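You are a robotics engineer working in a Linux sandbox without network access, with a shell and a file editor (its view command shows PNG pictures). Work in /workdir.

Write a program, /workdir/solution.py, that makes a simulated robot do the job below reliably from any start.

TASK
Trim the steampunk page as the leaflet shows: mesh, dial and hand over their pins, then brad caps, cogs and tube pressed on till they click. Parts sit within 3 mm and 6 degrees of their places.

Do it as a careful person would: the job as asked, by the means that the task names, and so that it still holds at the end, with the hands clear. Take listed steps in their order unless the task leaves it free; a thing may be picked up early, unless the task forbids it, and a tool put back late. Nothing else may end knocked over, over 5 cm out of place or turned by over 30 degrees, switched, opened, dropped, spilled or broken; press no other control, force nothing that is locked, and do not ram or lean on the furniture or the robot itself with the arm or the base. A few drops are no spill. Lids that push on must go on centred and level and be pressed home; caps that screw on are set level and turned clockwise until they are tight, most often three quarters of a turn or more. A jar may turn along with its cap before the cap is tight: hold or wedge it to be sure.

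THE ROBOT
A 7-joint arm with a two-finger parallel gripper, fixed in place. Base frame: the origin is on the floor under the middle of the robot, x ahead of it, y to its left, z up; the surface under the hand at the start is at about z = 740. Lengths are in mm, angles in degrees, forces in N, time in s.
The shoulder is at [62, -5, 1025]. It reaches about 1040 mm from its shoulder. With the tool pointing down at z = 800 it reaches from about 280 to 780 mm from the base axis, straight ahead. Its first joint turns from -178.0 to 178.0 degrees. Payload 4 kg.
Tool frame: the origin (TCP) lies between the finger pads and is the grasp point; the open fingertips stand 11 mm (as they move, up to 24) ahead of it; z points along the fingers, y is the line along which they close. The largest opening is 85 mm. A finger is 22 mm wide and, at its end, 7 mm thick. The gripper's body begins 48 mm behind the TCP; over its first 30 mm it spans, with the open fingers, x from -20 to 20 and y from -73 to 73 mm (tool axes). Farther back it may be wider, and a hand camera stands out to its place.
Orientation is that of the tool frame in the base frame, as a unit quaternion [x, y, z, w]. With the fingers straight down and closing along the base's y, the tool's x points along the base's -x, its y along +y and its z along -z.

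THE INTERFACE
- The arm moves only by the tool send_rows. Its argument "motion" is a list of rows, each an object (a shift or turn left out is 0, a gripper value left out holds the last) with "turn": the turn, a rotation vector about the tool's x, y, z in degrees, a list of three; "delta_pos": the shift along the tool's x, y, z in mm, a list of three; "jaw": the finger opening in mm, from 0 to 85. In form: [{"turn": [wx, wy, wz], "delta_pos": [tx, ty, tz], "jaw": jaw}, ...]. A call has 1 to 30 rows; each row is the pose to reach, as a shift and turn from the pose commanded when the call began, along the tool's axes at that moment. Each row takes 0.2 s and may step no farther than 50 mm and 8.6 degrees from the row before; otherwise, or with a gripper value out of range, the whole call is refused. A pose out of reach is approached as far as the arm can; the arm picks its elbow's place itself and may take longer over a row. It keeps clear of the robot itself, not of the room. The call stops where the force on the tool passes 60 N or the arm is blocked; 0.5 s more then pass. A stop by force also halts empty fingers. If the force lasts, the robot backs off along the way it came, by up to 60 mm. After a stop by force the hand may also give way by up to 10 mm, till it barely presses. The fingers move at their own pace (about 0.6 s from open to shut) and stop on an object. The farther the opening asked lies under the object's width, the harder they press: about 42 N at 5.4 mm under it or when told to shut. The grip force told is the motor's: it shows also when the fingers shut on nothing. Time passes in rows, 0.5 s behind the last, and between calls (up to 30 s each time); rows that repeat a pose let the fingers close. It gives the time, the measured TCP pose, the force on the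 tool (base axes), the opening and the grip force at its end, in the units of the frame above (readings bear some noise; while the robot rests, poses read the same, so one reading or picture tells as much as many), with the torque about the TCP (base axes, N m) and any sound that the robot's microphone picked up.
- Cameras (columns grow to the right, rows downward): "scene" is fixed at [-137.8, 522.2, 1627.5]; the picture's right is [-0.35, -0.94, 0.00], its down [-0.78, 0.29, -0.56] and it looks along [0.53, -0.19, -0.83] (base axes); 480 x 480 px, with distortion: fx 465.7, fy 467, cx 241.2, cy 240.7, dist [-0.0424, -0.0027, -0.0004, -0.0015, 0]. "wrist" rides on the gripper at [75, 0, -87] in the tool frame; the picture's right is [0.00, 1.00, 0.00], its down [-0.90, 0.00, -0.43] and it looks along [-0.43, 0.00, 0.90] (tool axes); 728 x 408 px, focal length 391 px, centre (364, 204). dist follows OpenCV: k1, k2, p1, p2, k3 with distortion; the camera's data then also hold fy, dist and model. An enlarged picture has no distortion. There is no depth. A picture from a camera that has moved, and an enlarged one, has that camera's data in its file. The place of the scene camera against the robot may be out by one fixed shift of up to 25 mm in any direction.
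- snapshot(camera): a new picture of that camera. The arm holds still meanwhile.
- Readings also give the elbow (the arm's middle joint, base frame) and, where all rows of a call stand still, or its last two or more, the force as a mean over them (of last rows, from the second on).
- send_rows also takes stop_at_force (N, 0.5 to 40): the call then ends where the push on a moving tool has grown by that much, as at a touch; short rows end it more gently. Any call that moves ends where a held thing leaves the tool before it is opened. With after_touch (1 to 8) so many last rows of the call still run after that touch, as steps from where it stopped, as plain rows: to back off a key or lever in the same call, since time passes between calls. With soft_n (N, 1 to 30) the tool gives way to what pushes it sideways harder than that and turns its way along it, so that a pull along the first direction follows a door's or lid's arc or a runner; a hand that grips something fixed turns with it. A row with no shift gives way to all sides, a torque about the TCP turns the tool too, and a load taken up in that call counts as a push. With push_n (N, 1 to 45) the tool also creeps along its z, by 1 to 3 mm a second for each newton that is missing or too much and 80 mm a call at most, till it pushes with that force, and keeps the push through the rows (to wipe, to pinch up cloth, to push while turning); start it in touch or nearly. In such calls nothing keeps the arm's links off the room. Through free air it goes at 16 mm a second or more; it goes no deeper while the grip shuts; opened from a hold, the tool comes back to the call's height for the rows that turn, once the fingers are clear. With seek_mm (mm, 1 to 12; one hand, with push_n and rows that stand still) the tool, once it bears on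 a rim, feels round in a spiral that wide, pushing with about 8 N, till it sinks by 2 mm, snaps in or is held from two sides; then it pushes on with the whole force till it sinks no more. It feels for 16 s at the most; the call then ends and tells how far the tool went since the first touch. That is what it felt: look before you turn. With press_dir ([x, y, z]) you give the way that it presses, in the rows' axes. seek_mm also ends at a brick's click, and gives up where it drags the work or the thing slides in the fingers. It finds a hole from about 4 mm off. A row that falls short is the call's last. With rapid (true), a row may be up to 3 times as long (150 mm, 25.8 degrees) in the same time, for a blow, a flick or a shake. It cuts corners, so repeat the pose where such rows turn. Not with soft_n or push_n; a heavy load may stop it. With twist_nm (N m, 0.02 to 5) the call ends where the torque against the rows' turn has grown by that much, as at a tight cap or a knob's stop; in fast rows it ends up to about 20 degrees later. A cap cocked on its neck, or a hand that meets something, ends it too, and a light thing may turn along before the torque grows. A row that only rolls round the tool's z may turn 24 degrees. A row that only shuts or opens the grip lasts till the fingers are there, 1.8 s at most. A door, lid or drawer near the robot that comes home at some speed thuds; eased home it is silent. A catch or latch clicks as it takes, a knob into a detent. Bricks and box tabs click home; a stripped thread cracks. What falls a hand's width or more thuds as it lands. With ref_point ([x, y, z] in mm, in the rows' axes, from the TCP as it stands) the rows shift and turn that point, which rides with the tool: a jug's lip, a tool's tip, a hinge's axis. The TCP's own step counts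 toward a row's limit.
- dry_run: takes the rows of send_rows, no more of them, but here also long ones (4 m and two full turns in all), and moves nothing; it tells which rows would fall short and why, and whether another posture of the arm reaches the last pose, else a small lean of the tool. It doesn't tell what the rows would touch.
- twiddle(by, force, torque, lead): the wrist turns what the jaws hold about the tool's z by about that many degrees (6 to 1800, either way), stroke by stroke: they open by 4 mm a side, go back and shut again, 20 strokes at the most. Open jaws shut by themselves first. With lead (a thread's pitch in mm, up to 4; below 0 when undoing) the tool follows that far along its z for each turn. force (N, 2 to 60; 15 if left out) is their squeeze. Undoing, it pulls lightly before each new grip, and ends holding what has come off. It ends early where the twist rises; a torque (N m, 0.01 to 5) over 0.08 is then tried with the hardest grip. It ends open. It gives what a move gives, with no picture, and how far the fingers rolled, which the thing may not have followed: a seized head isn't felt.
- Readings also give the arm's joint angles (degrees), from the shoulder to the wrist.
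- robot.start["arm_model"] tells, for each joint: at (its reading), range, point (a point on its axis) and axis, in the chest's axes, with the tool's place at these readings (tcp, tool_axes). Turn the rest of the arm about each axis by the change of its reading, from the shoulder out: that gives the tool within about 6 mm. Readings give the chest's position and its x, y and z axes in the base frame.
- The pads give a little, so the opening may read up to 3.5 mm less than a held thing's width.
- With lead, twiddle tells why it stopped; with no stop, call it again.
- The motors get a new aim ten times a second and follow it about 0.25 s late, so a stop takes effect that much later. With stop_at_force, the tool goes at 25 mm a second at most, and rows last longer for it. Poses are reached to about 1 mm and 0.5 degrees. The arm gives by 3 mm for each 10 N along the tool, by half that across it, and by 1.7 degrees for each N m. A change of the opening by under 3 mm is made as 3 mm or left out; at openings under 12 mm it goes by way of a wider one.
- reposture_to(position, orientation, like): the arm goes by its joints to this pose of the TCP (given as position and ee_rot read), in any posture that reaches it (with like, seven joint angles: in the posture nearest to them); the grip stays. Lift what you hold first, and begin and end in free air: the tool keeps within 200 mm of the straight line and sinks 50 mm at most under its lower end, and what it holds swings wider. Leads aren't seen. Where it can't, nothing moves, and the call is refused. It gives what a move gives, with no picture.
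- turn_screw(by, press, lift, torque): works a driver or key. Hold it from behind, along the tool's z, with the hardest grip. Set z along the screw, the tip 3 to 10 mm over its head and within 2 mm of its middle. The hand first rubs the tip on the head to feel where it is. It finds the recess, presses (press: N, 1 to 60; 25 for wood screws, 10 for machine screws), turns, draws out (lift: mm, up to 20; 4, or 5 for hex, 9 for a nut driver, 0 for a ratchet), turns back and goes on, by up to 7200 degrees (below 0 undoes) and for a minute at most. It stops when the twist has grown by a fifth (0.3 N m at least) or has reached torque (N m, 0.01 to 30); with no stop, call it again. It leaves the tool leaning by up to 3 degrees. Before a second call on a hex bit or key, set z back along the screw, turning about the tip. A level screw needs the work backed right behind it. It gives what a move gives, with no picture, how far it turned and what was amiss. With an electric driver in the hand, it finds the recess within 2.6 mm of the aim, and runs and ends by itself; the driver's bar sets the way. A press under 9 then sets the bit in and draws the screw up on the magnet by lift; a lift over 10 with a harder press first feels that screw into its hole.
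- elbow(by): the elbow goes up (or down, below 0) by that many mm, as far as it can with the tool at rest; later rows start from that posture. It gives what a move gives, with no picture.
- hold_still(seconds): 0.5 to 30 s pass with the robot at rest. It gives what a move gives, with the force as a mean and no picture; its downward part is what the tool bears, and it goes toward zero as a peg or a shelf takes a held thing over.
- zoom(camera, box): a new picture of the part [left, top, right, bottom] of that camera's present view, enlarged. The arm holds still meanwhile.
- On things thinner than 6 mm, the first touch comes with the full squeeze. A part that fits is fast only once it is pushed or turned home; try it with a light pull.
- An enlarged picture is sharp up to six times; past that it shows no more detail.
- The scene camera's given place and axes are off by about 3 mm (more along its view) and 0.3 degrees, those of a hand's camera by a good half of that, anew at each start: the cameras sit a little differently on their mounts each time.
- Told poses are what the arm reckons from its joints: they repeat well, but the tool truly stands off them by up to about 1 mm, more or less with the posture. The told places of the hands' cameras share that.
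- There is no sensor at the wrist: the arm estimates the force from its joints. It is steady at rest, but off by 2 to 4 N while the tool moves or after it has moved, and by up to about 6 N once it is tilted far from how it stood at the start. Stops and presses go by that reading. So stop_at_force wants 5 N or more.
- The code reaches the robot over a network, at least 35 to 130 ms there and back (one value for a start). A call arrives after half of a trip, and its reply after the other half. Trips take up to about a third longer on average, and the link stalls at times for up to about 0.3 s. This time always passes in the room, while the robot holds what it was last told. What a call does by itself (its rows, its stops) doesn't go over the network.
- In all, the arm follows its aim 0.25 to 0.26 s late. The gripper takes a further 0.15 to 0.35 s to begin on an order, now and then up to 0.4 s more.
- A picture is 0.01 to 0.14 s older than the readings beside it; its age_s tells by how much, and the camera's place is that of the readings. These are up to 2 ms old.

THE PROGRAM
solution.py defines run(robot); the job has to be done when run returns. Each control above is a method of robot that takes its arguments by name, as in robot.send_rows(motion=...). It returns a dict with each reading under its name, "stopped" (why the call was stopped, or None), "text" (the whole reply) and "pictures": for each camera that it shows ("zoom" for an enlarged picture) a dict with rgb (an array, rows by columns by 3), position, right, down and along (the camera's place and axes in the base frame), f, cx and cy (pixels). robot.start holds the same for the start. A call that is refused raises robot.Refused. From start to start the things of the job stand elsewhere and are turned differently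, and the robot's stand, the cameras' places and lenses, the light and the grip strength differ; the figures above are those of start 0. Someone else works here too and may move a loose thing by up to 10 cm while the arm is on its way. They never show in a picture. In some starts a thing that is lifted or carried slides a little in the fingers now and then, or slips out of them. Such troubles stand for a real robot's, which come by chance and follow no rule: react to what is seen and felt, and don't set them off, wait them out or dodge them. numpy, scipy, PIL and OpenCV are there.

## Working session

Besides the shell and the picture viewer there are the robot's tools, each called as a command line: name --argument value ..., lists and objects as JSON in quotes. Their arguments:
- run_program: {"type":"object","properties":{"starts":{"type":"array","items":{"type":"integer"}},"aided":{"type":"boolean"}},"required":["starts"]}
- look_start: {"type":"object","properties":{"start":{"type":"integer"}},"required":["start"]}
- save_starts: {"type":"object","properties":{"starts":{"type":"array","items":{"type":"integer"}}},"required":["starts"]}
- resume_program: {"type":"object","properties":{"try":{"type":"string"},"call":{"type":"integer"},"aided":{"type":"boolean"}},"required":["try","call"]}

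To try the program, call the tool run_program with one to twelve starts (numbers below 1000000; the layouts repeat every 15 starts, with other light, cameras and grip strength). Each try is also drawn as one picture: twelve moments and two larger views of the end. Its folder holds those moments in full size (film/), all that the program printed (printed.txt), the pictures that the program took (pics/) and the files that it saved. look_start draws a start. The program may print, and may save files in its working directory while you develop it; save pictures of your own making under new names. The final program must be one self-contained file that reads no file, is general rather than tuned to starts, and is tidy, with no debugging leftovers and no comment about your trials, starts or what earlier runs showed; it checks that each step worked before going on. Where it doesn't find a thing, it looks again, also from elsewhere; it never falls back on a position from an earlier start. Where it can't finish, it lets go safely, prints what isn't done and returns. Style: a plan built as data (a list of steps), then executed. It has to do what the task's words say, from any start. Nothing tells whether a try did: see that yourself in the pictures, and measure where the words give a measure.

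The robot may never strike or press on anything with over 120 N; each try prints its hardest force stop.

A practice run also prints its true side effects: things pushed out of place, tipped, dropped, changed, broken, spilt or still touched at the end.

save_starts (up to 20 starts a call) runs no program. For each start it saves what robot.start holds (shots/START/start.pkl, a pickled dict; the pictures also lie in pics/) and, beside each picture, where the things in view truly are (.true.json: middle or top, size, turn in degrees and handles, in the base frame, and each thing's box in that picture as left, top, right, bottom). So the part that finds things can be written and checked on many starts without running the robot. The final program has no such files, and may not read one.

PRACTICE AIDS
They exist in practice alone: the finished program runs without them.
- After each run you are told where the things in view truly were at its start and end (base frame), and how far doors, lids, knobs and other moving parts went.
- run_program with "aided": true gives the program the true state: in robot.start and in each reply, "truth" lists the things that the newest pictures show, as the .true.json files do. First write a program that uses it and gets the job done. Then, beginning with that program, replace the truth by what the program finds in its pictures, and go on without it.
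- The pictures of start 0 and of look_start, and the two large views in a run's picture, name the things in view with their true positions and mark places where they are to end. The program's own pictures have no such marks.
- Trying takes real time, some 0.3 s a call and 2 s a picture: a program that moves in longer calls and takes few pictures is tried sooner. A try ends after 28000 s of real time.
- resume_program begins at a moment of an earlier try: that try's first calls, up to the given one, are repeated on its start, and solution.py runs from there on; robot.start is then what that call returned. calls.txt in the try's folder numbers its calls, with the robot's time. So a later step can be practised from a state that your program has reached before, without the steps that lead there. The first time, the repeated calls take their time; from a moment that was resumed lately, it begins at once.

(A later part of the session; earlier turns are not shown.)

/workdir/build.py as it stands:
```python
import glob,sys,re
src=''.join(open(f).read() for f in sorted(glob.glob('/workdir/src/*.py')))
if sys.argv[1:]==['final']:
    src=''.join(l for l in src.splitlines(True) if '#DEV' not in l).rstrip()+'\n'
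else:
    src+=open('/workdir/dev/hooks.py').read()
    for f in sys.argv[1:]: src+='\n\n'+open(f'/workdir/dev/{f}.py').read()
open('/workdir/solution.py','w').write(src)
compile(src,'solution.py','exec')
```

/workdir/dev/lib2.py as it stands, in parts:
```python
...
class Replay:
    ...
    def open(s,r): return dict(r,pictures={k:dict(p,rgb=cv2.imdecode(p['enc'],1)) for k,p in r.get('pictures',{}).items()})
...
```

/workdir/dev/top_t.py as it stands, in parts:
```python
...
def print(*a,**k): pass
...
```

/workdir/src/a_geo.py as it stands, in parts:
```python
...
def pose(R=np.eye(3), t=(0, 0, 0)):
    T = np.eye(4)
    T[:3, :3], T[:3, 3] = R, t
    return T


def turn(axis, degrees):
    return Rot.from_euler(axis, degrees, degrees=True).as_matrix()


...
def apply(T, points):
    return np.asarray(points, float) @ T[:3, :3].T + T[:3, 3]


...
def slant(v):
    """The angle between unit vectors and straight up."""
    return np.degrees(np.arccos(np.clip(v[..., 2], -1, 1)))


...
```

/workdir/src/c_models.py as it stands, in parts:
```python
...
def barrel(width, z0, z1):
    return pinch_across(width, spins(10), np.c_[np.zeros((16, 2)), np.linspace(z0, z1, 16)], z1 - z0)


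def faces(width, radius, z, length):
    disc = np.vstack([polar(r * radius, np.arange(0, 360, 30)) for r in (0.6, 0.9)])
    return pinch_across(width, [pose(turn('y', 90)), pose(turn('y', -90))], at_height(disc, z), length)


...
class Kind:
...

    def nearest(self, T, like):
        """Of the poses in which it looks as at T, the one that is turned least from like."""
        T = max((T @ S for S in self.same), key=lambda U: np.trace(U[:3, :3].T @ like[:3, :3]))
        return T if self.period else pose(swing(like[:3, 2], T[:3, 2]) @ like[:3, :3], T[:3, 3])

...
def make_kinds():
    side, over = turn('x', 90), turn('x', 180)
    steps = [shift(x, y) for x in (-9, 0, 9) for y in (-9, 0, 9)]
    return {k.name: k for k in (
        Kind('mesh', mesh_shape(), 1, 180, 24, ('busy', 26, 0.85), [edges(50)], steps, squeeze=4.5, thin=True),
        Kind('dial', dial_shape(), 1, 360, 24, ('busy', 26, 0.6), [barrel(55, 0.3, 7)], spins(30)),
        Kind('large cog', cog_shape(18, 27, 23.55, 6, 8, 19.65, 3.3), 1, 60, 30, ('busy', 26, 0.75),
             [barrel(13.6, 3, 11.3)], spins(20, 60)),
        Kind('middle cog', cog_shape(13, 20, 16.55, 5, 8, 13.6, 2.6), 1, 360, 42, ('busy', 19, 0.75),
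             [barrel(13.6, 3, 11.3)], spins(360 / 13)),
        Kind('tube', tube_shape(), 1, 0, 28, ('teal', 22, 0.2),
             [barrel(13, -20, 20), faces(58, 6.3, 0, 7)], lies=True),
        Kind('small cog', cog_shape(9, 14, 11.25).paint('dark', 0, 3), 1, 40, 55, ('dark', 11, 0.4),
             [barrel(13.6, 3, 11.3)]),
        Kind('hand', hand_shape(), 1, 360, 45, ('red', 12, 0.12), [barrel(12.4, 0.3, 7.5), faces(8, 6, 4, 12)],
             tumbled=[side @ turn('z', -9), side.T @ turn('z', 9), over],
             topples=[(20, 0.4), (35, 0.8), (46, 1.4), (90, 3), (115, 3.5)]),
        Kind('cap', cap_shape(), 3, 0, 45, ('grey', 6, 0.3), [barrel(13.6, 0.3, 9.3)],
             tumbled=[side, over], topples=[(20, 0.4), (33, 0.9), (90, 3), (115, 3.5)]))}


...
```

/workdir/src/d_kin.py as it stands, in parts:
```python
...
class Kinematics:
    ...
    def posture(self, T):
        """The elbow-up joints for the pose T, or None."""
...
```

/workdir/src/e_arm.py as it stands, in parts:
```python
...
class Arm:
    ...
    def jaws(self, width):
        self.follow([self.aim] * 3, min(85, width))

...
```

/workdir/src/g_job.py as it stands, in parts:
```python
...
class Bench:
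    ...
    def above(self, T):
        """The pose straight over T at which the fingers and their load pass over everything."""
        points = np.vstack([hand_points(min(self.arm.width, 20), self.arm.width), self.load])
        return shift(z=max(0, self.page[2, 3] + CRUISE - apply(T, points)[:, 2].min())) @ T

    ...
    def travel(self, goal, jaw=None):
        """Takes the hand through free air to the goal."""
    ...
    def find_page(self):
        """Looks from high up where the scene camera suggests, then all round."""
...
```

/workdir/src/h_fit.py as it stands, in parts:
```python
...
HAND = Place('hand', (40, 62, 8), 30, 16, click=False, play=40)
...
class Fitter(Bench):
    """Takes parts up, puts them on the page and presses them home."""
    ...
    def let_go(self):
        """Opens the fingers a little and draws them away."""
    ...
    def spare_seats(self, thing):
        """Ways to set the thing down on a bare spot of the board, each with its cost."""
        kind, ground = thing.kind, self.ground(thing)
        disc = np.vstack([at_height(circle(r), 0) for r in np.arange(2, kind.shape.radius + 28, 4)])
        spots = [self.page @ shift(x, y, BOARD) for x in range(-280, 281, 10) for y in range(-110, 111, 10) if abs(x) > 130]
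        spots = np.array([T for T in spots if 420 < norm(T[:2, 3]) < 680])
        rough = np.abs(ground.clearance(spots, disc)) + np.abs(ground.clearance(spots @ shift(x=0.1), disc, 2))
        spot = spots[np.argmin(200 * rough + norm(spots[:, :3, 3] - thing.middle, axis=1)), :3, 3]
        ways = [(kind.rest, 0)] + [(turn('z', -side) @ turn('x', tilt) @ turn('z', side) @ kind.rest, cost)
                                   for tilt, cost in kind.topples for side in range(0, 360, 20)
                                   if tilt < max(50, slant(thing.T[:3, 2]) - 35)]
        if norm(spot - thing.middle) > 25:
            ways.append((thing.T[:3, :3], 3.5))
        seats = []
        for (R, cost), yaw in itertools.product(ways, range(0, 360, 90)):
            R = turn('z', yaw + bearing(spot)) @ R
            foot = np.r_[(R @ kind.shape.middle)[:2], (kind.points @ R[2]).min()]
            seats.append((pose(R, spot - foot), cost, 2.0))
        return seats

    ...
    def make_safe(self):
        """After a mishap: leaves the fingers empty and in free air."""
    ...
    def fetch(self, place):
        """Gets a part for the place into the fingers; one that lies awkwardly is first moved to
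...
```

```bash
cd /workdir && cat src/g_job.py && cat dev/lib2.py
```

```text
# ---------------------------------------------------------------- looking about

class Bench:
    """What is known of the table, and the ways to move over it and look at it."""

    def __init__(self, robot):
        self.robot, self.arm = robot, Arm(robot)
        self.kin, self.kinds, self.artwork = self.arm.kin, make_kinds(), page_shape()
        self.page, self.leaflet = None, [(-330, 165), (330, 165)]
        self.things, self.held, self.load = [], None, np.zeros((0, 3))
        self.glances, self.duds, self.unreached = [], [], []

    def ground(self, without=None):
        return Ground(self.page, self.leaflet, [t for t in self.things if t is not without and t is not self.held])

    def above(self, T):
        """The pose straight over T at which the fingers and their load pass over everything."""
        points = np.vstack([hand_points(min(self.arm.width, 20), self.arm.width), self.load])
        return shift(z=max(0, self.page[2, 3] + CRUISE - apply(T, points)[:, 2].min())) @ T

    def rise(self):
        raised = self.above(self.arm.aim)
        if self.arm.misses(raised, 4):
            self.arm.line(raised, 15)

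    def route(self, goal, q, width):
        """Poses through free air to the goal; the tool turns the way that leads to the joints q."""
        arm, ground, points = self.arm, self.ground(), np.vstack([hand_points(width), self.load])
        start, end = arm.aim[:3, 3], goal[:3, 3]

        def attitude(s):
            return self.kin.forward(arm.q + s * (q - arm.q))[0][:3, :3]

        turns = Rot.from_matrix([attitude(s) for s in np.linspace(0, 1, 13)])
        sweep = np.degrees((turns[:-1].inv() * turns[1:]).magnitude()).max() * 12
        room = min(10, ground.clearance(np.array([arm.T, goal]), points, 5).min() - 1)
        for detour in (0, 20, 40, 80, 140):
            bulge = detour * unit(apply(self.page, (0, -60, 200)) - (start + end) / 2)
            n = math.ceil(max(1, sweep / 6.5, (norm(end - start) + 3.2 * detour) / 42))
            path = [pose(attitude(s), start + s * (end - start) + bulge * math.sin(math.pi * s)) for s in np.arange(1, n) / n]
            if ground.clearance(np.array(path + [goal]), points, 5).min() > room:
                break
        return path + [goal] * 2

    def travel(self, goal, jaw=None):
        """Takes the hand through free air to the goal."""
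        arm, q = self.arm, self.kin.posture(goal)
        if q is None:
            raise Trouble('out of reach')
        self.rise()
        self.mind_load()
        for _ in range(6):
            stopped = arm.follow(self.route(goal, q, max(arm.width, jaw or 0)), jaw)
            if stopped or arm.misses(goal, 2): print('      travel', offset(goal, arm.T).round(1), np.degrees(arm.q - q).round(), stopped)  #DEV
            self.mind_load()
            if "near the robot's body" not in str(stopped):
                break
            arm.make_room()
        if not stopped and arm.misses(goal, 3):
            arm.line(shift(z=70) @ arm.aim)
            arm.reposture(shift(z=70) @ goal, q)
            arm.line(goal, 20)
            print('      reposture', offset(goal, arm.T).round(1), np.degrees(arm.q - q).round())  #DEV
        elif abs(arm.q[2]) > math.radians(35):
            print('      elbow', np.degrees(arm.q).round(), arm.reply['elbow'], end=' ')  #DEV
            arm.note(self.robot.elbow(by=150), goal)
            print(offset(goal, arm.T).round(1), np.degrees(arm.q).round(), arm.reply['elbow'])  #DEV
        if arm.cramped():
            arm.make_room()
        self.mind_load()
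        if arm.misses(goal, 3):
            raise Trouble('the hand did not get there')

    def mind_load(self):
        if self.held and not self.arm.gripping():
            self.things.remove(self.held)
            self.held, self.load = None, np.zeros((0, 3))
            raise Trouble('it slipped out of the fingers')

    def stances(self, point, distance, sides=(0,), yaws=None, tilt=0):
        """Tool poses of one orientation from which the hand camera sees the point, one for each
        of the angles off to its side."""
        ground, points = self.ground(), hand_points(85)
        outward, now, best = bearing(point), bearing(-self.arm.T[:3, 0]), None
        for lean in (0, 15, -15, 30):
            for yaw in outward + np.arange(60, 301, 30) if yaws is None else yaws:
                R = turn('z', outward) @ turn('y', -lean) @ down(yaw - outward, tilt)
                rays = [R @ self.arm.camera[:3, :3] @ unit(np.array([math.tan(math.radians(s)), -0.2, 1])) for s in sides]
                poses = [pose(R, point - distance * ray - R @ self.arm.camera[:3, 3]) for ray in rays]
                postures = [self.kin.posture(T) for T in poses]
                if ground.clearance(np.array(poses), points, 8).min() > 8 and all(q is not None for q in postures):
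                    cost = max(map(self.kin.strain, postures)) + abs(lean) / 15 + abs((yaw - now + 180) % 360 - 180) / 120
                    cost += 3 * sum(norm(offset(T, U)) < 25 for T in poses for U in self.unreached)
                    if best is None or cost < best[0]:
                        best = cost, poses
            if best is not None and best[0] < 1 + abs(lean) / 15:
                break
        if best is None:
            raise Trouble('no place to look from')
        return sorted(best[1], key=lambda T: norm(T[:3, 3] - self.arm.T[:3, 3]))

    def look(self, point, distance, field=None, **how):
        views = []
        for T in self.stances(point, distance, **how):
            self.unreached.append(T)
            self.travel(T, 85)
            self.unreached.pop()
            views.append(self.arm.snap(point, field))
        return views

    def find_page(self):
        """Looks from high up where the scene camera suggests, then all round."""
        guesses = [T[:2, 3] for T in spot_page(View(self.robot.snapshot(camera='scene')['pictures']['scene']))]
        for at in guesses[:1] + [polar(r, a) for r in (540, 440) for a in (45, 20, 70, -5, -30, -55, 95, -80)]:
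            goal = pose(down(bearing(at)), (*(unit(at) * np.clip(norm(at) - 130, 330, 560)), TABLE_TOP + 340))
            q = self.kin.posture(goal)
            if q is not None:
                with contextlib.suppress(Trouble):
                    self.arm.reposture(goal, q)
                    score, T = locate_page(self.artwork, self.arm.snap())
                    if score > 0.35:
                        self.page = T
                        return self.calibrate()
        raise Trouble('the page was not found')

    def calibrate(self):
        """Finds the page's exact pose and how the hand camera sits on its mount."""
        views, back = [], bearing(self.page[:3, 3]) + 180
        for yaw, tilt, distance in ((-110, -25, 200), (-70, 25, 190), (0, -5, 220), (70, 25, 190), (110, -25, 200)):
            views += self.look(self.page[:3, 3], distance, yaws=[back + yaw, back + 0.7 * yaw], tilt=tilt)
        found, attitudes = [], [self.page[:3, :3] @ turn('z', a) for a in (-1, 0, 1)]
        for v in views:
            _, T = search(self.artwork, [v], self.page[:3, 3], attitudes, 20, 1.0)[0]
            T = fit(self.artwork, [v], T, 4, spread=(8, 8, 5, .5, .5, 2))
            if agreement(self.artwork, [v], T) > 0.55:
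                points, target, normal, weight = v.match(self.artwork, T, 2)
                found.append((v, *(a[weight > 0.3] for a in (points, target, normal))))

        def misses(x):
            """x holds the mount's correction, the page's, and how far the arm strayed for each view."""
            tilt = Rot.from_matrix((self.page @ nudge(x[6:12]))[:3, :3]).as_euler('xyz', degrees=True)[:2]
            out = [x[:6] / (2, 2, 3, .2, .2, .2), tilt / 0.05, x[12:] / 0.15]
            for (v, points, target, normal), stray in zip(found, x[12:].reshape(-1, 3)):
                uv = v.project(apply(self.page @ nudge(x[6:12]), points) + stray, v.told @ nudge(x[:6]))
                out.append(((uv - target) * normal).sum(1))
            return np.concatenate(out)

        x = least_squares(misses, np.zeros(12 + 3 * len(found)), loss='soft_l1').x
        if len(found) < 4 or np.abs(x[12:]).max() > 2:
            raise Trouble('the views of the page do not agree')
        self.arm.mount, self.page = nudge(x[:6]), self.page @ nudge(x[6:12])
        print('calibrated', x[:6].round(2), self.page[:3, 3].round(2), Rot.from_matrix(self.page[:3, :3]).as_euler('xyz', degrees=True).round(2), np.abs(x[12:]).max().round(2), [len(f[1]) for f in found])  #DEV

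    def glance(self):
        """The page from straight above, always seen from the same place."""
        views = self.look(self.page[:3, 3], 350, 215, yaws=[bearing(self.page[:3, 0])], tilt=-20)
        return Survey(views, self.page, (-190, -210), (190, 210))

    def survey(self, wide=False):
        """Looks over the board, the table round it and the page, and lists the loose parts anew."""
        yaw, views = bearing(self.page[:3, 0]), []
        stations = [(x, 0) for x in range(-340, 341, 170)]
        if wide:
            stations = [(-340, 150), (-500, 150), (-500, -30)] + stations + [(500, -30), (500, 150), (340, 150)]
        for at in stations[::-1 if apply(inv(self.page), self.arm.T[:3, 3])[0] > 0 else 1]:
            with contextlib.suppress(Trouble):
                views += self.look(apply(self.page, (*at, 0)), 390, 255, yaws=[yaw, yaw + 180], tilt=-10)
        if not self.glances:
            bare = apply(self.page, [(x, y, BOARD) for x in np.r_[-300:-110:10, 120:310:10] for y in range(-140, 141, 10)])
            colours = [v.sample(v.project(bare))[v.shows(v.project(bare))] for v in views]
            self.arm.wood[:] = np.median(np.vstack(colours), 0)
        table, page = Survey(views, self.page, (-600, -207), (600, 330)), self.glance()
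        self.glances = self.glances or [page]
        page.compare(self.glances[0 if wide else -1])
        self.leaflet = table.leaflet()
        table.blank(box(191, 255))
        self.things = [t for t in self.things if t.placed]
        for thing in self.things if wide else []:
            page.explain(thing)
        ground, hunches = self.ground(), []
        for kind in self.kinds.values():
            found = table.seek(kind, ground) + page.seek(kind, ground, 0.4) if self.lacks(kind) else []
            found = [(score - 0.3 * sum(d.kind is kind and norm(d.middle - thing.middle) < 11 for d in self.duds), thing)
                     for score, thing in found]
            for score, thing in sorted(found, key=lambda f: -f[0]):
                if score < 0.3:
                    hunches.append((score, thing))
                elif self.admit(thing, [t for t in self.things if t.kind is kind]):
                    table.explain(thing)
                    page.explain(thing)
                    print('  seen', kind.name, '%.2f' % score, apply(inv(self.page), thing.middle).round())  #DEV
        for score, thing in sorted(hunches, key=lambda f: -f[0]):
            if self.admit(thing, [t for t in self.things if not t.placed or t.kind is thing.kind]): print('  hunch', thing.kind.name, '%.2f' % score, apply(inv(self.page), thing.middle).round())  #DEV
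            self.admit(thing, [t for t in self.things if not t.placed or t.kind is thing.kind])

    def lacks(self, kind):
        return sum(t.kind is kind for t in self.things) < kind.count

    def admit(self, thing, rivals):
        """Lists the thing if one of its kind is lacking and none of the rivals lies there."""
        radius = max(22, thing.kind.shape.radius)
        free = all(norm(thing.middle - t.middle) > 0.5 * max(radius, t.kind.shape.radius) for t in rivals)
        if free and self.lacks(thing.kind):
            self.things.append(thing)
        return thing in self.things

    def close_ups(self, point, field):
        """Yields two close views of the point from different sides, then two more from another quarter."""
        yield self.look(point, 180, field, sides=(-24, 24))
        now = bearing(-self.arm.T[:3, 0])
        with contextlib.suppress(Trouble):
            yield self.look(point, 180, field, sides=(-24, 24), yaws=now + np.arange(60, 301, 30))

    def inspect(self, thing):
        """Looks closely at a loose part; says whether it is there."""
        kind, centre, best = thing.kind, thing.middle, 0
        for views in self.close_ups(centre, kind.field):
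            score, T = locate(kind, views, centre, self.ground(thing))
            print('  close', kind.name, '%.2f' % score, apply(inv(self.page), apply(T, kind.shape.middle)).round(1), 'tilt %.0f' % slant(T[:3, 2]))  #DEV
            if score > max(best, 0.35):
                best, thing.T = score, T
            if not 0.1 < score < 0.55:
                break
        if not best:
            self.things.remove(thing)
            self.duds.append(thing)
        return best > 0

    def find(self, kind):
        """A loose part of this kind, seen from close by; one that lies on the page comes first."""
        for wide in (False, False, False, True, True, True):
            if wide or any(map(self.lacks, self.kinds.values())):
                self.survey(wide)
            loose = [t for t in self.things if t.kind is kind and not t.placed]
            for thing in sorted(loose, key=lambda t: not self.on_page(t))[:1]:
                if self.inspect(thing):
                    return thing
        raise Trouble('it was not found')

    def on_page(self, thing):
        return (np.abs(apply(inv(self.page), thing.middle)[:2]) < (108, 140)).all()


import glob,sys,os,json,pickle,time
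exec(''.join(open(f).read() for f in sorted(glob.glob('/workdir/src/*.py'))))
np.set_printoptions(suppress=True,precision=2,linewidth=190)
_s=open('/workdir/dev/lib.py').read()
exec(_s[_s.index('def loadv'):])
def mkview(d):
    v=View.__new__(View); v.__dict__.update(d); v.blurs={}; return v
def truth(s):
    d=json.load(open(f'/workdir/shots/{s}/pics/000_scene.true.json'))
    return d if isinstance(d,list) else d['things'] if 'things' in d else d[list(d)[0]]
def truepage(L):
    m=[t for t in L if 'patch' in t['name']][0]
    return pose(turn('z', m['yaw']), m['centre']) @ shift(165, -65, 753 - m['centre'][2])
class Fake:
    class Refused(Exception): pass
    def __init__(s,n):
        s.start=pickle.load(open(f'/workdir/shots/{n}/start.pkl','rb')); s.k=Kinematics(s.start); s.q=s.k.q0.copy(); s.T=s.k.tool.copy(); s.w=85; s.t=0
    def rep(s): return dict(stopped=None,text='',t=s.t,position=s.T[:3,3].copy(),ee_rot=Rot.from_matrix(s.T[:3,:3]).as_quat(),gripper_width=s.w,**{'joint angles':np.degrees(s.q)})
    def send_rows(s,motion,**kw):
        T0=s.T; prev=np.eye(4); assert len(motion)<=30
        for r in motion:
            N=nudge(np.r_[r['delta_pos'],r['turn']]); x=offset(prev,N); prev=N
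            assert norm(x[:3])<=50 and norm(x[3:])<=8.6,x
            q=s.k.solve(T0@N,s.q,margin=0,tidy=.3); s.w=r.get('jaw',s.w); s.t+=.2
            if q is None: print('   SHORT'); break
            s.q,s.T=q,T0@N
        return s.rep()
    def reposture_to(s,position,orientation,like):
        s.q=np.radians(like); s.T=pose(Rot.from_quat(orientation).as_matrix(),position); return s.rep()
    def snapshot(s,camera): return dict(pictures=s.start['pictures'])
    def zoom(s,camera,box): return dict(pictures=dict(zoom=s.start['pictures'][camera]))
def dataset():
    out={}
    for f in sorted(glob.glob('/workdir/runs/00[89]_start*/data.pkl')):
        d=pickle.load(open(f,'rb')); n=int(f.split('start')[1].split('/')[0])
        d['cal']=[mkview(v) for v in d['cal']]; d['survey']=[mkview(v) for v in d['survey']]
        d['close']=[(a,t,[mkview(v) for v in vs]) for a,t,vs in d['close']]
        out[n]=d
    return out
def ortho(v,page,x0,x1,y0,y1,res=1.,z=-4):
    X,Y=np.meshgrid(np.arange(x0,x1,res),np.arange(y1,y0,-res))
    uv=v.project(apply(page,np.stack([X,Y,X*0+z],-1)))
    return v.sample(uv,.5),v.shows(uv)
NAMES={'patch':'mesh','dial':'dial','watch hand':'hand','brad':'cap','large':'large cog','middle':'middle cog','small':'small cog','tube':'tube'}
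def kname(n):
    for k,v in NAMES.items():
        if k in n: return v
def nearest_truth(a,t,vs):
    c=[x for x in t if kname(x['name'])==kname(a)]
    if not c: return None
    return min(c,key=lambda x:norm(vs[0].project(np.array(x['centre']))-vs[0].size/2))
def tape(name):
    f=sorted(glob.glob(f'/workdir/runs/{name}*/tape.pkl'))[-1]
    st,log=pickle.load(open(f,'rb'))
    for r in [st]+[r for n,k,r in log]:
        if isinstance(r,dict):
            for p in r.get('pictures',{}).values(): p['enc']=p.pop('rgb')
    return st,log
def img(r):
    p=list(r['pictures'].values())[-1]; return cv2.imdecode(p['enc'],1)
def pic(r):
    p=list(r['pictures'].values())[-1]; return dict(p,rgb=img(r))
def extra(r): return [l for l in r['text'].splitlines() if not l.startswith(('t:','position','chest','elbow','joint','ee_rot','wrist_t','contact_f','gripper_w','grasp_f','mean force','picture'))]
class Replay:
    class Refused(Exception): pass
    class End(Exception): pass
    def __init__(s,name,until=10**9):
        st,s.log=tape(name); s.i=0; s.until=until; s.start=s.open(st)
    def open(s,r): return dict(r,pictures={k:dict(p,rgb=cv2.imdecode(p['enc'],1)) for k,p in r.get('pictures',{}).items()})
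    def __getattr__(s,name):
        def call(**kw):
            if s.i>=min(s.until,len(s.log)): raise s.End()
            n,k,r=s.log[s.i]; s.i+=1
            assert n==name,(s.i,n,name)
            if isinstance(r,str): raise s.Refused(r)
            return s.open(r)
        return call
class Checked(Replay):
    """Replay that reports where the calls differ from the tape's."""
    def __getattr__(s,name):
        inner=Replay.__getattr__(s,name)
        def call(**kw):
            if s.i<len(s.log) and s.log[s.i][0]==name=='send_rows':
                a,b=kw['motion'][-1],s.log[s.i][1]['motion'][-1]
                d=max(np.abs(np.subtract(a['delta_pos'],b['delta_pos'])).max(),np.abs(np.subtract(a['turn'],b['turn'])).max())
                if d>0.3: sys.stdout.write('  differs at %d by %.1f\n'%(s.i,d))
            return inner(**kw)
        return call
```

```bash
cd /workdir && sed -i 's/Fake(50)/Fake(20)/' dev/top_t.py && export OMP_NUM_THREADS=1 && (timeout 500 python dev/top_t.py barrel > /tmp/tb.txt 2>&1 & timeout 500 python dev/top_t.py > /tmp/ta.txt 2>&1; wait); cat /tmp/tb.txt; echo; cat /tmp/ta.txt
```

```text
side+ 0 direct None | spare w 12 open 23 holdcost 1.5 lean 60->11 tilt 20 up [-0.1  0.3  0.9] close [1.  0.2 0. ] room 2.0 1.7 0.7s
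side+ 60 direct None | spare w 12 open 23 holdcost 2.2 lean 40->16 tilt 35 up [-0.2  0.5  0.8] close [1.  0.2 0. ] room 1.0 2.7 0.7s
side+ 120 direct None | spare w 12 open 23 holdcost 1.5 lean 1->45 tilt 46 up [0.  0.7 0.7] close [-1.  -0.2  0. ] room 3.0 2.3 0.4s
side+ 180 direct None | spare w 12 open 23 holdcost 1.5 lean 1->45 tilt 46 up [0.  0.7 0.7] close [-1.  -0.2  0. ] room 3.0 2.3 0.5s
side+ 240 direct None | spare w 12 open 23 holdcost 1.5 lean 60->11 tilt 20 up [-0.1  0.3  0.9] close [1.  0.2 0. ] room 2.0 1.7 0.6s
side+ 300 direct None | spare w 12 open 23 holdcost 1.5 lean 60->11 tilt 20 up [-0.1  0.3  0.9] close [1.  0.2 0. ] room 2.0 1.7 0.7s
side- 0 direct w 12 open 18 holdcost 2.7 lean 41->50 tilt 0 up [0. 0. 1.] close [ 0.9 -0.3  0. ] room 0.4 -2.0 | spare w 12 open 23 holdcost 1.5 lean 1->45 tilt 46 up [ 0.  -0.7  0.7] close [ 1.  -0.2  0. ] room 3.0 2.3 0.6s
side- 60 direct w 12 open 23 holdcost 1.5 lean 60->30 tilt 0 up [0. 0. 1.] close [-1.   0.2  0. ] room 2.0 2.2 | spare w 12 open 23 holdcost 1.5 lean 60->11 tilt 20 up [-0.1 -0.3  0.9] close [-1.   0.2  0. ] room 2.0 1.7 0.5s
side- 120 direct w 12 open 23 holdcost 1.5 lean 60->30 tilt 0 up [0. 0. 1.] close [-1.   0.2  0. ] room 2.0 2.2 | spare w 12 open 23 holdcost 1.5 lean 60->11 tilt 20 up [-0.1 -0.3  0.9] close [-1.   0.2  0. ] room 2.0 1.7 0.5s
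side- 180 direct w 12 open 23 holdcost 1.5 lean 60->30 tilt 0 up [0. 0. 1.] close [-1.   0.2  0. ] room 2.0 2.2 | spare w 12 open 23 holdcost 1.5 lean 60->11 tilt 20 up [-0.1 -0.3  0.9] close [-1.   0.2  0. ] room 2.0 1.7 0.5s
side- 240 direct w 12 open 23 holdcost 2.2 lean 40->50 tilt 0 up [0. 0. 1.] close [ 1.  -0.2  0. ] room 1.0 0.7 | spare w 12 open 23 holdcost 2.2 lean 40->16 tilt 35 up [-0.2 -0.5  0.8] close [-1.   0.2  0. ] room 1.0 2.7 0.5s
side- 300 direct None | spare w 12 open 23 holdcost 1.5 lean 1->45 tilt 46 up [-0.2 -0.7  0.7] close [ 1.  -0.2  0. ] room 2.3 3.8 0.4s
over 0 direct None | spare w 12 open 23 holdcost 1.5 lean 40->25 tilt 115 up [-0.8 -0.5 -0.4] close [-0.5  0.9  0. ] room 2.3 7.5 0.8s
over 60 direct None | spare w 12 open 23 holdcost 1.2 lean 40->25 tilt 115 up [-0.8  0.5 -0.4] close [0.5 0.9 0. ] room 0.4 8.9 0.8s
over 120 direct None | spare w 12 open 23 holdcost 1.2 lean 40->25 tilt 115 up [-0.9  0.2 -0.4] close [0.2 1.  0. ] room 0.4 11.4 0.7s
over 180 direct None | spare w 12 open 23 holdcost 1.2 lean 40->25 tilt 115 up [-0.8 -0.5 -0.4] close [-0.5  0.9  0. ] room 0.4 8.8 0.8s
over 240 direct None | spare w 12 open 23 holdcost 1.5 lean 50->15 tilt 115 up [ 0.8  0.5 -0.4] close [ 0.5 -0.9  0. ] room 2.4 0.2 1.1s
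over 300 direct None | spare w 12 open 23 holdcost 1.2 lean 40->25 tilt 115 up [-0.9 -0.2 -0.4] close [-0.2  1.   0. ] room 0.4 11.3 0.8s

side+ 0 direct None | spare w 8 open 19 holdcost 0.7 lean 11->47 tilt 46 up [-0.5  0.6  0.7] close [0. 0. 1.] room 1.3 0.4 1.1s
side+ 60 direct None | spare w 8 open 19 holdcost 0.7 lean 11->47 tilt 46 up [-0.5  0.6  0.7] close [0. 0. 1.] room 1.3 0.4 1.0s
side+ 120 direct None | spare w 8 open 19 holdcost 0.7 lean 11->47 tilt 46 up [-0.5  0.6  0.7] close [0. 0. 1.] room 1.3 0.4 0.7s
side+ 180 direct None | spare w 8 open 19 holdcost 0.7 lean 11->47 tilt 46 up [-0.5  0.6  0.7] close [0. 0. 1.] room 1.3 0.4 0.8s
side+ 240 direct None | spare w 12 open 23 holdcost 1.5 lean 60->11 tilt 20 up [-0.1  0.3  0.9] close [1.  0.2 0. ] room 2.0 1.7 0.9s
side+ 300 direct None | spare w 8 open 19 holdcost 0.7 lean 11->47 tilt 46 up [-0.5  0.6  0.7] close [0. 0. 1.] room 1.3 0.4 1.0s
side- 0 direct w 12 open 18 holdcost 2.7 lean 41->50 tilt 0 up [0. 0. 1.] close [ 0.9 -0.3  0. ] room 0.4 -2.0 | spare w 8 open 19 holdcost 0.7 lean 21->45 tilt 46 up [-0.5 -0.6  0.7] close [0. 0. 1.] room 1.5 1.8 0.9s
side- 60 direct w 12 open 23 holdcost 1.5 lean 60->30 tilt 0 up [0. 0. 1.] close [-1.   0.2  0. ] room 2.0 2.2 | spare w 12 open 23 holdcost 1.5 lean 60->11 tilt 20 up [-0.1 -0.3  0.9] close [-1.   0.2  0. ] room 2.0 1.7 0.7s
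side- 120 direct w 12 open 23 holdcost 1.5 lean 60->30 tilt 0 up [0. 0. 1.] close [-1.   0.2  0. ] room 2.0 2.2 | spare w 8 open 19 holdcost 0.7 lean 21->45 tilt 46 up [-0.5 -0.6  0.7] close [0. 0. 1.] room 1.5 1.8 0.8s
side- 180 direct w 12 open 23 holdcost 1.5 lean 60->30 tilt 0 up [0. 0. 1.] close [-1.   0.2  0. ] room 2.0 2.2 | spare w 8 open 19 holdcost 0.7 lean 21->45 tilt 46 up [-0.5 -0.6  0.7] close [0. 0. 1.] room 1.5 1.8 0.8s
side- 240 direct w 12 open 23 holdcost 2.2 lean 40->50 tilt 0 up [0. 0. 1.] close [ 1.  -0.2  0. ] room 1.0 0.7 | spare w 8 open 19 holdcost 0.7 lean 21->45 tilt 46 up [-0.5 -0.6  0.7] close [0. 0. 1.] room 1.5 1.8 0.8s
side- 300 direct None | spare w 8 open 19 holdcost 0.7 lean 21->45 tilt 46 up [-0.5 -0.6  0.7] close [0. 0. 1.] room 1.5 1.8 0.7s
over 0 direct None | spare w 12 open 23 holdcost 1.5 lean 40->25 tilt 115 up [-0.8 -0.5 -0.4] close [-0.5  0.9  0. ] room 2.3 7.5 0.9s
over 60 direct None | spare w 12 open 23 holdcost 1.2 lean 40->25 tilt 115 up [-0.8  0.5 -0.4] close [0.5 0.9 0. ] room 0.4 8.9 0.8s
over 120 direct None | spare w 12 open 23 holdcost 1.2 lean 40->25 tilt 115 up [-0.9  0.2 -0.4] close [0.2 1.  0. ] room 0.4 11.4 0.7s
over 180 direct None | spare w 12 open 23 holdcost 1.2 lean 40->25 tilt 115 up [-0.8 -0.5 -0.4] close [-0.5  0.9  0. ] room 0.4 8.8 0.7s
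over 240 direct None | spare w 12 open 23 holdcost 1.5 lean 50->15 tilt 115 up [ 0.8  0.5 -0.4] close [ 0.5 -0.9  0. ] room 2.4 0.2 1.1s
over 300 direct None | spare w 12 open 23 holdcost 1.2 lean 40->25 tilt 115 up [-0.9 -0.2 -0.4] close [-0.2  1.   0. ] room 0.4 11.3 0.7s
```

```bash
cd /workdir && rm -rf src_bak_050 && cp -r src src_bak_050 && python - <<'E'
p='/workdir/src/c_models.py'; s=open(p).read()
s=s.replace("""[barrel(12.4, 0.3, 7.5), faces(8, 6, 4, 12)],""","""[barrel(12.4, 0.3, 7.5)],""")
s=s.replace("""(46, 1.4), (90, 3), (115, 3.5)]),""","""(46, 1.4), (90, 3), (105, 3.5)]),""")
s=s.replace('''    def nearest(self, T, like):''','''    def releases(self, R):
        """Yields attitudes, with costs, in which to let it go so that it comes to lie better than at R.
        When steeply tilted it has to land on its hub, or there is no telling which way it falls."""
        yield self.rest, 0
        for (tilt, cost), side in itertools.product(self.topples, range(0, 360, 20)):
            U = turn('z', -side) @ turn('x', tilt) @ turn('z', side) @ self.rest
            foot = self.points[(self.points @ U[2]).argmin()]
            if tilt < 40 or tilt < max(50, slant(R[:, 2]) - 35) and norm(foot[:2]) < 8:
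                yield U, cost

    def nearest(self, T, like):''')
open(p,'w').write(s)
p='/workdir/src/h_fit.py'; s=open(p).read()
a=s.index("        ways = [(kind.rest, 0)]"); b=s.index("        if norm(spot - thing.middle) > 25:")
s=s[:a]+"        ways = list(kind.releases(thing.T[:3, :3]))\n"+s[b:]
open(p,'w').write(s)
E
export OMP_NUM_THREADS=1; timeout 500 python dev/top_t.py; cat dev/x3.py; cat dev/main.py; cat dev/hooks.py
```

```text
side+ 0 direct None | spare w 12 open 23 holdcost 1.5 lean 60->11 tilt 20 up [-0.1  0.3  0.9] close [1.  0.2 0. ] room 2.0 1.7 0.7s
side+ 60 direct None | spare w 12 open 23 holdcost 2.2 lean 40->16 tilt 35 up [-0.2  0.5  0.8] close [1.  0.2 0. ] room 1.0 2.7 0.6s
side+ 120 direct None | spare w 12 open 23 holdcost 1.5 lean 1->45 tilt 46 up [0.  0.7 0.7] close [-1.  -0.2  0. ] room 2.3 1.8 0.4s
side+ 180 direct None | spare w 12 open 23 holdcost 1.5 lean 1->45 tilt 46 up [0.  0.7 0.7] close [-1.  -0.2  0. ] room 1.6 1.3 0.5s
side+ 240 direct None | spare w 12 open 23 holdcost 1.5 lean 60->11 tilt 20 up [-0.1  0.3  0.9] close [1.  0.2 0. ] room 2.0 1.7 0.5s
side+ 300 direct None | spare w 12 open 23 holdcost 1.5 lean 60->11 tilt 20 up [-0.1  0.3  0.9] close [1.  0.2 0. ] room 2.0 1.7 0.7s
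side- 0 direct w 12 open 18 holdcost 2.7 lean 41->50 tilt 0 up [0. 0. 1.] close [ 0.9 -0.3  0. ] room 0.4 -2.0 | spare w 12 open 23 holdcost 1.5 lean 1->45 tilt 46 up [ 0.  -0.7  0.7] close [ 1.  -0.2  0. ] room 1.6 1.3 0.6s
side- 60 direct w 12 open 23 holdcost 1.5 lean 60->30 tilt 0 up [0. 0. 1.] close [-1.   0.2  0. ] room 2.0 2.2 | spare w 12 open 23 holdcost 1.5 lean 60->11 tilt 20 up [-0.1 -0.3  0.9] close [-1.   0.2  0. ] room 2.0 1.7 0.5s
side- 120 direct w 12 open 23 holdcost 1.5 lean 60->30 tilt 0 up [0. 0. 1.] close [-1.   0.2  0. ] room 2.0 2.2 | spare w 12 open 23 holdcost 1.5 lean 60->11 tilt 20 up [-0.1 -0.3  0.9] close [-1.   0.2  0. ] room 2.0 1.7 0.4s
side- 180 direct w 12 open 23 holdcost 1.5 lean 60->30 tilt 0 up [0. 0. 1.] close [-1.   0.2  0. ] room 2.0 2.2 | spare w 12 open 23 holdcost 1.5 lean 60->11 tilt 20 up [-0.1 -0.3  0.9] close [-1.   0.2  0. ] room 2.0 1.7 0.5s
side- 240 direct w 12 open 23 holdcost 2.2 lean 40->50 tilt 0 up [0. 0. 1.] close [ 1.  -0.2  0. ] room 1.0 0.7 | spare w 12 open 23 holdcost 2.2 lean 40->16 tilt 35 up [-0.2 -0.5  0.8] close [-1.   0.2  0. ] room 1.0 2.7 0.5s
side- 300 direct None | spare w 12 open 23 holdcost 1.5 lean 1->45 tilt 46 up [ 0.  -0.7  0.7] close [ 1.  -0.2  0. ] room 3.0 2.3 0.3s
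over 0 direct None | spare w 12 open 23 holdcost 2.3 lean 20->55 tilt 105 up [ 1.  -0.2 -0.3] close [0.2 1.  0. ] room 0.9 -1.8 1.3s
over 60 direct None | spare w 12 open 23 holdcost 2.3 lean 20->55 tilt 105 up [ 1.  -0.2 -0.3] close [0.2 1.  0. ] room 0.9 -1.8 1.2s
over 120 direct None | spare w 12 open 23 holdcost 1.5 lean 60->15 tilt 105 up [ 1.  -0.2 -0.3] close [-0.2 -1.   0. ] room 2.5 0.0 0.7s
over 180 direct None | spare w 12 open 23 holdcost 1.6 lean 50->25 tilt 105 up [ 1.   0.2 -0.3] close [ 0.2 -1.   0. ] room 0.5 -1.4 1.1s
over 240 direct None | spare w 12 open 23 holdcost 1.5 lean 60->15 tilt 105 up [ 1.   0.2 -0.3] close [ 0.2 -1.   0. ] room 2.5 0.0 0.9s
over 300 direct None | spare w 12 open 23 holdcost 1.5 lean 60->15 tilt 105 up [ 1.  -0.2 -0.3] close [-0.2 -1.   0. ] room 2.5 0.0 0.8s
_put_on, _follow, _dropped = Fitter.put_on, Arm.follow, set()
def put_on(self, place, grip):
    rng = np.random.default_rng(int(abs(self.page[0, 3] * 1000)) + len(_log))
    if place not in _dropped:
        _dropped.add(place); self.arm.drop = rng.uniform(0.05, 0.9)
    return _put_on(self, place, grip)
def follow(self, path, jaw=None, **o):
    if getattr(self, 'drop', None) and len(path) > 3 and norm(path[-1][:2, 3] - self.aim[:2, 3]) > 15:
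        path = path[:30]; k = max(0, int(self.drop * (len(path) - 2)) - 2); self.drop = None
        rows = [dict(delta_pos=x[:3].tolist(), turn=x[3:].tolist()) for x in (offset(self.aim, T) for T in path)]
        for r in rows[k:]: r['jaw'] = self.width + 4
        print('DROP row', k, 'of', len(rows))
        return self.note(self.robot.send_rows(motion=rows), path[-1])
    return _follow(self, path, jaw, **o)
Fitter.put_on, Arm.follow = put_on, follow
_run = run
def run(robot):
    robot = Tape(robot)
    try:
        _run(robot)
    except Exception:
        traceback.print_exc(); print(traceback.format_exc())
    robot.save()


import pickle, time, traceback
np.set_printoptions(suppress=True, precision=2, linewidth=200)
class Tape:
    def __init__(s, robot):
        s.robot, s.start, s.Refused, s.log = robot, robot.start, robot.Refused, []
        s.truth = {}
        s.see(robot.start)
    def see(s, r):
        if r.get('truth'): s.last_truth = r['truth']
    def __getattr__(s, name):
        def call(**kw):
            try:
                r = getattr(s.robot, name)(**kw)
            except s.Refused as e:
                s.log.append((name, kw, 'refused: %s' % e)); print('REFUSED', name, e); raise
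            s.log.append((name, kw, r)); s.see(r)
            return r
        return call
    def save(s):
        def pack(r):
            if isinstance(r, dict) and r.get('pictures'):
                r = dict(r, pictures={k: dict(p, rgb=cv2.imencode('.png', p['rgb'])[1]) for k, p in r['pictures'].items()})
            return r
        pickle.dump((pack(s.start), [(n, k, pack(r)) for n, k, r in s.log]), open('tape.pkl', 'wb'))
import builtins
_log = []
import re
def print(*a, end='\n'):
    _log.append(re.sub(r' +', ' ', re.sub(r'np.(float|int)\d\d|array', '', ' '.join(map(str, a)))) + end)
    open('log.txt', 'w').write(''.join(_log))
```

```bash
cd /workdir && cat > dev/x8.py <<'E'
def run(robot):
    f = Fitter(robot); arm = f.arm; f.find_page()
    rng = np.random.default_rng(int(abs(f.page[0, 3] * 1000)))
    take, shove = f.take, f.shove
    def take2(thing, grip):
        S = grip.seat
        print('TAKE at', apply(inv(f.page), thing.middle).round(), 'slant %.0f' % slant(thing.T[:3, 2]), 'lean %.0f -> %.0f' % (slant(-(thing.T @ grip.hold)[:3, 2]), slant(-(S @ grip.hold)[:3, 2])),
              'tilt %.0f' % slant(S[:3, 2]), 'up', S[2, :3].round(2))
        take(thing, grip)
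    def shove2(thing):
        print('SHOVE at', apply(inv(f.page), thing.middle).round(), 'slant %.0f' % slant(thing.T[:3, 2]))
        shove(thing)
    f.take, f.shove = take2, shove2
    for k in range(6):
        print('ROUND', k, arm.reply['t'])
        for attempt in range(5):
            try:
                thing, grip = f.fetch(HAND)
                f.travel(f.above(grip.seat @ inv(f.inside)))
                break
            except (Trouble, robot.Refused) as e:
                print('TROUBLE', e); f.make_safe()
        else:
            print('FAILED'); return
        print('GOT', arm.reply['t'])
        # leave it lying on its side or back somewhere on the board
        for _ in range(200):
            R = turn('z', rng.uniform(0, 360)) @ f.kinds['hand'].tumbled[rng.integers(3)]
            R = Rot.from_rotvec(rng.normal(0, 20, 3), degrees=True).as_matrix() @ R
            spot = apply(f.page, (rng.choice([-1, 1]) * rng.uniform(130, 290), rng.uniform(-120, 120), rng.uniform(25, 45)))
            goal = pose(R, spot) @ inv(f.inside)
            if 420 < norm(spot[:2]) < 660 and slant(-goal[:3, 2]) < 60 and f.kin.posture(f.above(goal)) is not None: break
        else:
            goal = pose(arm.aim[:3, :3], apply(f.page, (170, 0, 90)))
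        try:
            f.travel(f.above(goal))
        except Trouble as e: print('TROUBLE', e)
        arm.jaws(arm.width + 14); f.let_go()
        f.things.remove(thing) if thing in f.things else None
E
python build.py x8 main
```

```text
(no output)
```

run_program --starts '[125,50,5,20,35,1]' --aided true

```text
start 125: the program ran to its end; ended at 568 s after 281 calls; force stops 0; side effects: none; picture: runs/051_start125/film.png
truly, at the start (base frame, mm): stiffened mesh patch middle [308.0, 647.0, 758.0], turned -45.0 degrees; pocket watch dial middle [607.0, 392.0, 753.0], turned 102.0 degrees; red watch hand middle [612.0, 468.0, 745.0], turned -40.0 degrees; silver brad cap middle [530.0, 210.0, 755.0], turned 95.0 degrees; silver brad cap middle [491.0, 195.0, 755.0], turned 126.0 degrees; silver brad cap middle [433.0, 311.0, 755.0], turned -141.0 degrees; large page cog middle [176.0, 665.0, 756.0], turned -110.0 degrees; middle page cog middle [133.0, 510.0, 753.0], turned 15.0 degrees; small page cog middle [57.0, 613.0, 752.0], turned -172.0 degrees; teal glitter tube middle [282.0, 812.0, 747.0], turned 148.0 degrees; mesh-printed board page middle [378.0, 484.0, 763.0], turned -45.0 degrees; page project board middle [378.0, 484.0, 748.0], turned -45.0 degrees
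truly, at the end (base frame, mm): stiffened mesh patch middle [308.0, 647.0, 758.0], turned -45.0 degrees; pocket watch dial middle [607.0, 392.0, 753.0], turned 102.0 degrees; red watch hand middle [435.0, 354.0, 753.0], turned 134.0 degrees; silver brad cap middle [491.0, 195.0, 755.0], turned 126.0 degrees; silver brad cap middle [433.0, 311.0, 755.0], turned -141.0 degrees; large page cog middle [176.0, 665.0, 756.0], turned -110.0 degrees; small page cog middle [57.0, 613.0, 752.0], turned -172.0 degrees; teal glitter tube middle [282.0, 812.0, 747.0], turned 148.0 degrees; mesh-printed board page middle [378.0, 484.0, 763.0], turned -45.0 degrees; page project board middle [378.0, 484.0, 748.0], turned -45.0 degrees; page leaflet middle [639.0, 683.0, 873.0], turned -28.0 degrees

start 50: the program ran to its end; ended at 586 s after 286 calls; force stops 0; side effects: none; picture: runs/051_start50/film.png
truly, at the start (base frame, mm): stiffened mesh patch middle [308.0, 647.0, 758.0], turned -45.0 degrees; pocket watch dial middle [607.0, 392.0, 753.0], turned 102.0 degrees; red watch hand middle [612.0, 468.0, 745.0], turned -40.0 degrees; silver brad cap middle [530.0, 210.0, 755.0], turned 95.0 degrees; silver brad cap middle [491.0, 195.0, 755.0], turned 126.0 degrees; silver brad cap middle [433.0, 311.0, 755.0], turned -141.0 degrees; large page cog middle [176.0, 665.0, 756.0], turned -110.0 degrees; middle page cog middle [133.0, 510.0, 753.0], turned 15.0 degrees; small page cog middle [57.0, 613.0, 752.0], turned -172.0 degrees; teal glitter tube middle [282.0, 812.0, 747.0], turned 148.0 degrees; mesh-printed board page middle [378.0, 484.0, 763.0], turned -45.0 degrees; page project board middle [378.0, 484.0, 748.0], turned -45.0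 degrees
truly, at the end (base frame, mm): stiffened mesh patch middle [308.0, 647.0, 758.0], turned -45.0 degrees; pocket watch dial middle [607.0, 392.0, 753.0], turned 102.0 degrees; red watch hand middle [509.0, 323.0, 753.0], turned -51.0 degrees; silver brad cap middle [530.0, 210.0, 755.0], turned 95.0 degrees; silver brad cap middle [491.0, 195.0, 755.0], turned 126.0 degrees; silver brad cap middle [521.0, 284.0, 755.0], turned -156.0 degrees; large page cog middle [176.0, 665.0, 756.0], turned -110.0 degrees; middle page cog middle [133.0, 510.0, 753.0], turned 15.0 degrees; small page cog middle [57.0, 613.0, 752.0], turned -172.0 degrees; teal glitter tube middle [282.0, 812.0, 747.0], turned 148.0 degrees; mesh-printed board page middle [378.0, 484.0, 763.0], turned -45.0 degrees; page project board middle [378.0, 484.0, 748.0], turned -45.0 degrees; page leaflet middle [639.0, 683.0, 873.0], turned -28.0 degrees

start 5: the program ran to its end; ended at 1200 s after 762 calls; force stops 0; side effects: none; picture: runs/051_start5/film.png
truly, at the start (base frame, mm): stiffened mesh patch middle [308.0, 647.0, 758.0], turned -45.0 degrees; pocket watch dial middle [607.0, 392.0, 753.0], turned 102.0 degrees; red watch hand middle [612.0, 468.0, 745.0], turned -40.0 degrees; silver brad cap middle [530.0, 210.0, 755.0], turned 95.0 degrees; silver brad cap middle [491.0, 195.0, 755.0], turned 126.0 degrees; silver brad cap middle [433.0, 311.0, 755.0], turned -141.0 degrees; large page cog middle [176.0, 665.0, 756.0], turned -110.0 degrees; middle page cog middle [133.0, 510.0, 753.0], turned 15.0 degrees; small page cog middle [57.0, 613.0, 752.0], turned -172.0 degrees; teal glitter tube middle [282.0, 812.0, 747.0], turned 148.0 degrees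; mesh-printed board page middle [378.0, 484.0, 763.0], turned -45.0 degrees; page project board middle [378.0, 484.0, 748.0], turned -45.0 degrees
truly, at the end (base frame, mm): stiffened mesh patch middle [308.0, 647.0, 758.0], turned -45.0 degrees; pocket watch dial middle [607.0, 392.0, 753.0], turned 102.0 degrees; red watch hand middle [486.0, 323.0, 763.0], turned 65.0 degrees; silver brad cap middle [530.0, 210.0, 755.0], turned 95.0 degrees; silver brad cap middle [491.0, 195.0, 755.0], turned 126.0 degrees; silver brad cap middle [433.0, 311.0, 755.0], turned -141.0 degrees; large page cog middle [176.0, 665.0, 756.0], turned -110.0 degrees; small page cog middle [57.0, 613.0, 752.0], turned -172.0 degrees; teal glitter tube middle [282.0, 812.0, 747.0], turned 148.0 degrees; mesh-printed board page middle [378.0, 484.0, 763.0], turned -45.0 degrees; page project board middle [378.0, 484.0, 748.0], turned -45.0 degrees; page leaflet middle [639.0, 683.0, 873.0], turned -28.0 degrees

start 20: the program ran to its end; ended at 1057 s after 700 calls; force stops 0; side effects: none; picture: runs/051_start20/film.png
truly, at the start (base frame, mm): stiffened mesh patch middle [308.0, 647.0, 758.0], turned -45.0 degrees; pocket watch dial middle [607.0, 392.0, 753.0], turned 102.0 degrees; silver brad cap middle [530.0, 210.0, 755.0], turned 95.0 degrees; silver brad cap middle [491.0, 195.0, 755.0], turned 126.0 degrees; silver brad cap middle [433.0, 311.0, 755.0], turned -141.0 degrees; large page cog middle [176.0, 665.0, 756.0], turned -110.0 degrees; middle page cog middle [133.0, 510.0, 753.0], turned 15.0 degrees; small page cog middle [57.0, 613.0, 752.0], turned -172.0 degrees; teal glitter tube middle [282.0, 812.0, 747.0], turned 148.0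 degrees
truly, at the end (base frame, mm): stiffened mesh patch middle [308.0, 647.0, 758.0], turned -45.0 degrees; pocket watch dial middle [607.0, 392.0, 753.0], turned 102.0 degrees; red watch hand middle [221.0, 545.0, 763.0], turned -143.0 degrees; silver brad cap middle [530.0, 210.0, 755.0], turned 95.0 degrees; silver brad cap middle [491.0, 195.0, 755.0], turned 126.0 degrees; silver brad cap middle [433.0, 311.0, 755.0], turned -141.0 degrees; large page cog middle [176.0, 665.0, 756.0], turned -110.0 degrees; middle page cog middle [133.0, 510.0, 753.0], turned 15.0 degrees; small page cog middle [57.0, 613.0, 752.0], turned -172.0 degrees; teal glitter tube middle [282.0, 812.0, 747.0], turned 148.0 degrees; mesh-printed board page middle [378.0, 484.0, 763.0], turned -45.0 degrees; page project board middle [378.0, 484.0, 748.0], turned -45.0 degrees; page leaflet middle [639.0, 683.0, 873.0], turned -28.0 degrees

start 35: the program ran to its end; ended at 706 s after 326 calls; force stops 0; side effects: none; picture: runs/051_start35/film.png
truly, at the start (base frame, mm): stiffened mesh patch middle [308.0, 647.0, 758.0], turned -45.0 degrees; pocket watch dial middle [607.0, 392.0, 753.0], turned 102.0 degrees; red watch hand middle [612.0, 468.0, 745.0], turned -40.0 degrees; silver brad cap middle [530.0, 210.0, 755.0], turned 95.0 degrees; silver brad cap middle [491.0, 195.0, 755.0], turned 126.0 degrees; silver brad cap middle [433.0, 311.0, 755.0], turned -141.0 degrees; large page cog middle [176.0, 665.0, 756.0], turned -110.0 degrees; middle page cog middle [133.0, 510.0, 753.0], turned 15.0 degrees; small page cog middle [57.0, 613.0, 752.0], turned -172.0 degrees; teal glitter tube middle [282.0, 812.0, 747.0], turned 148.0 degrees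; mesh-printed board page middle [378.0, 484.0, 763.0], turned -45.0 degrees; page project board middle [378.0, 484.0, 748.0], turned -45.0 degrees
truly, at the end (base frame, mm): stiffened mesh patch middle [308.0, 647.0, 758.0], turned -45.0 degrees; pocket watch dial middle [607.0, 392.0, 753.0], turned 102.0 degrees; red watch hand middle [121.0, 652.0, 753.0], turned 94.0 degrees; silver brad cap middle [530.0, 210.0, 755.0], turned 95.0 degrees; silver brad cap middle [491.0, 195.0, 755.0], turned 126.0 degrees; silver brad cap middle [433.0, 311.0, 755.0], turned -141.0 degrees; large page cog middle [176.0, 665.0, 756.0], turned -110.0 degrees; middle page cog middle [133.0, 510.0, 753.0], turned 15.0 degrees; small page cog middle [57.0, 613.0, 752.0], turned -172.0 degrees; teal glitter tube middle [282.0, 812.0, 747.0], turned 148.0 degrees; mesh-printed board page middle [378.0, 484.0, 763.0], turned -45.0 degrees; page project board middle [378.0, 484.0, 748.0], turned -45.0 degrees

start 1: the program ran to its end; ended at 515 s after 262 calls; force stops 0; side effects: none; picture: runs/051_start1/film.png
truly, at the start (base frame, mm): stiffened mesh patch middle [272.0, 682.0, 758.0], turned -45.0 degrees; pocket watch dial middle [548.0, 509.0, 753.0], turned 146.0 degrees; red watch hand middle [598.0, 428.0, 753.0], turned 91.0 degrees; silver brad cap middle [168.0, 516.0, 755.0], turned 55.0 degrees; silver brad cap middle [447.0, 287.0, 755.0], turned -113.0 degrees; silver brad cap middle [482.0, 225.0, 755.0], turned -132.0 degrees; large page cog middle [377.0, 320.0, 756.0], turned -92.0 degrees; middle page cog middle [132.0, 581.0, 756.0], turned 102.0 degrees; small page cog middle [251.0, 393.0, 752.0], turned -142.0 degrees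; teal glitter tube middle [209.0, 741.0, 756.0], turned -137.0 degrees; mesh-printed board page middle [343.0, 520.0, 763.0], turned -45.0 degrees; page project board middle [343.0, 520.0, 748.0], turned -45.0 degrees
truly, at the end (base frame, mm): stiffened mesh patch middle [272.0, 682.0, 758.0], turned -45.0 degrees; pocket watch dial middle [548.0, 509.0, 753.0], turned 146.0 degrees; red watch hand middle [463.0, 239.0, 753.0], turned 90.0 degrees; silver brad cap middle [168.0, 516.0, 755.0], turned 55.0 degrees; silver brad cap middle [447.0, 287.0, 755.0], turned -113.0 degrees; silver brad cap middle [482.0, 225.0, 755.0], turned -132.0 degrees; large page cog middle [377.0, 320.0, 756.0], turned -92.0 degrees; middle page cog middle [132.0, 582.0, 756.0], turned 102.0 degrees; small page cog middle [251.0, 393.0, 752.0], turned -142.0 degrees; teal glitter tube middle [208.0, 742.0, 756.0], turned -137.0 degrees; mesh-printed board page middle [343.0, 520.0, 763.0], turned -45.0 degrees; page project board middle [343.0, 520.0, 748.0], turned -45.0 degrees
```

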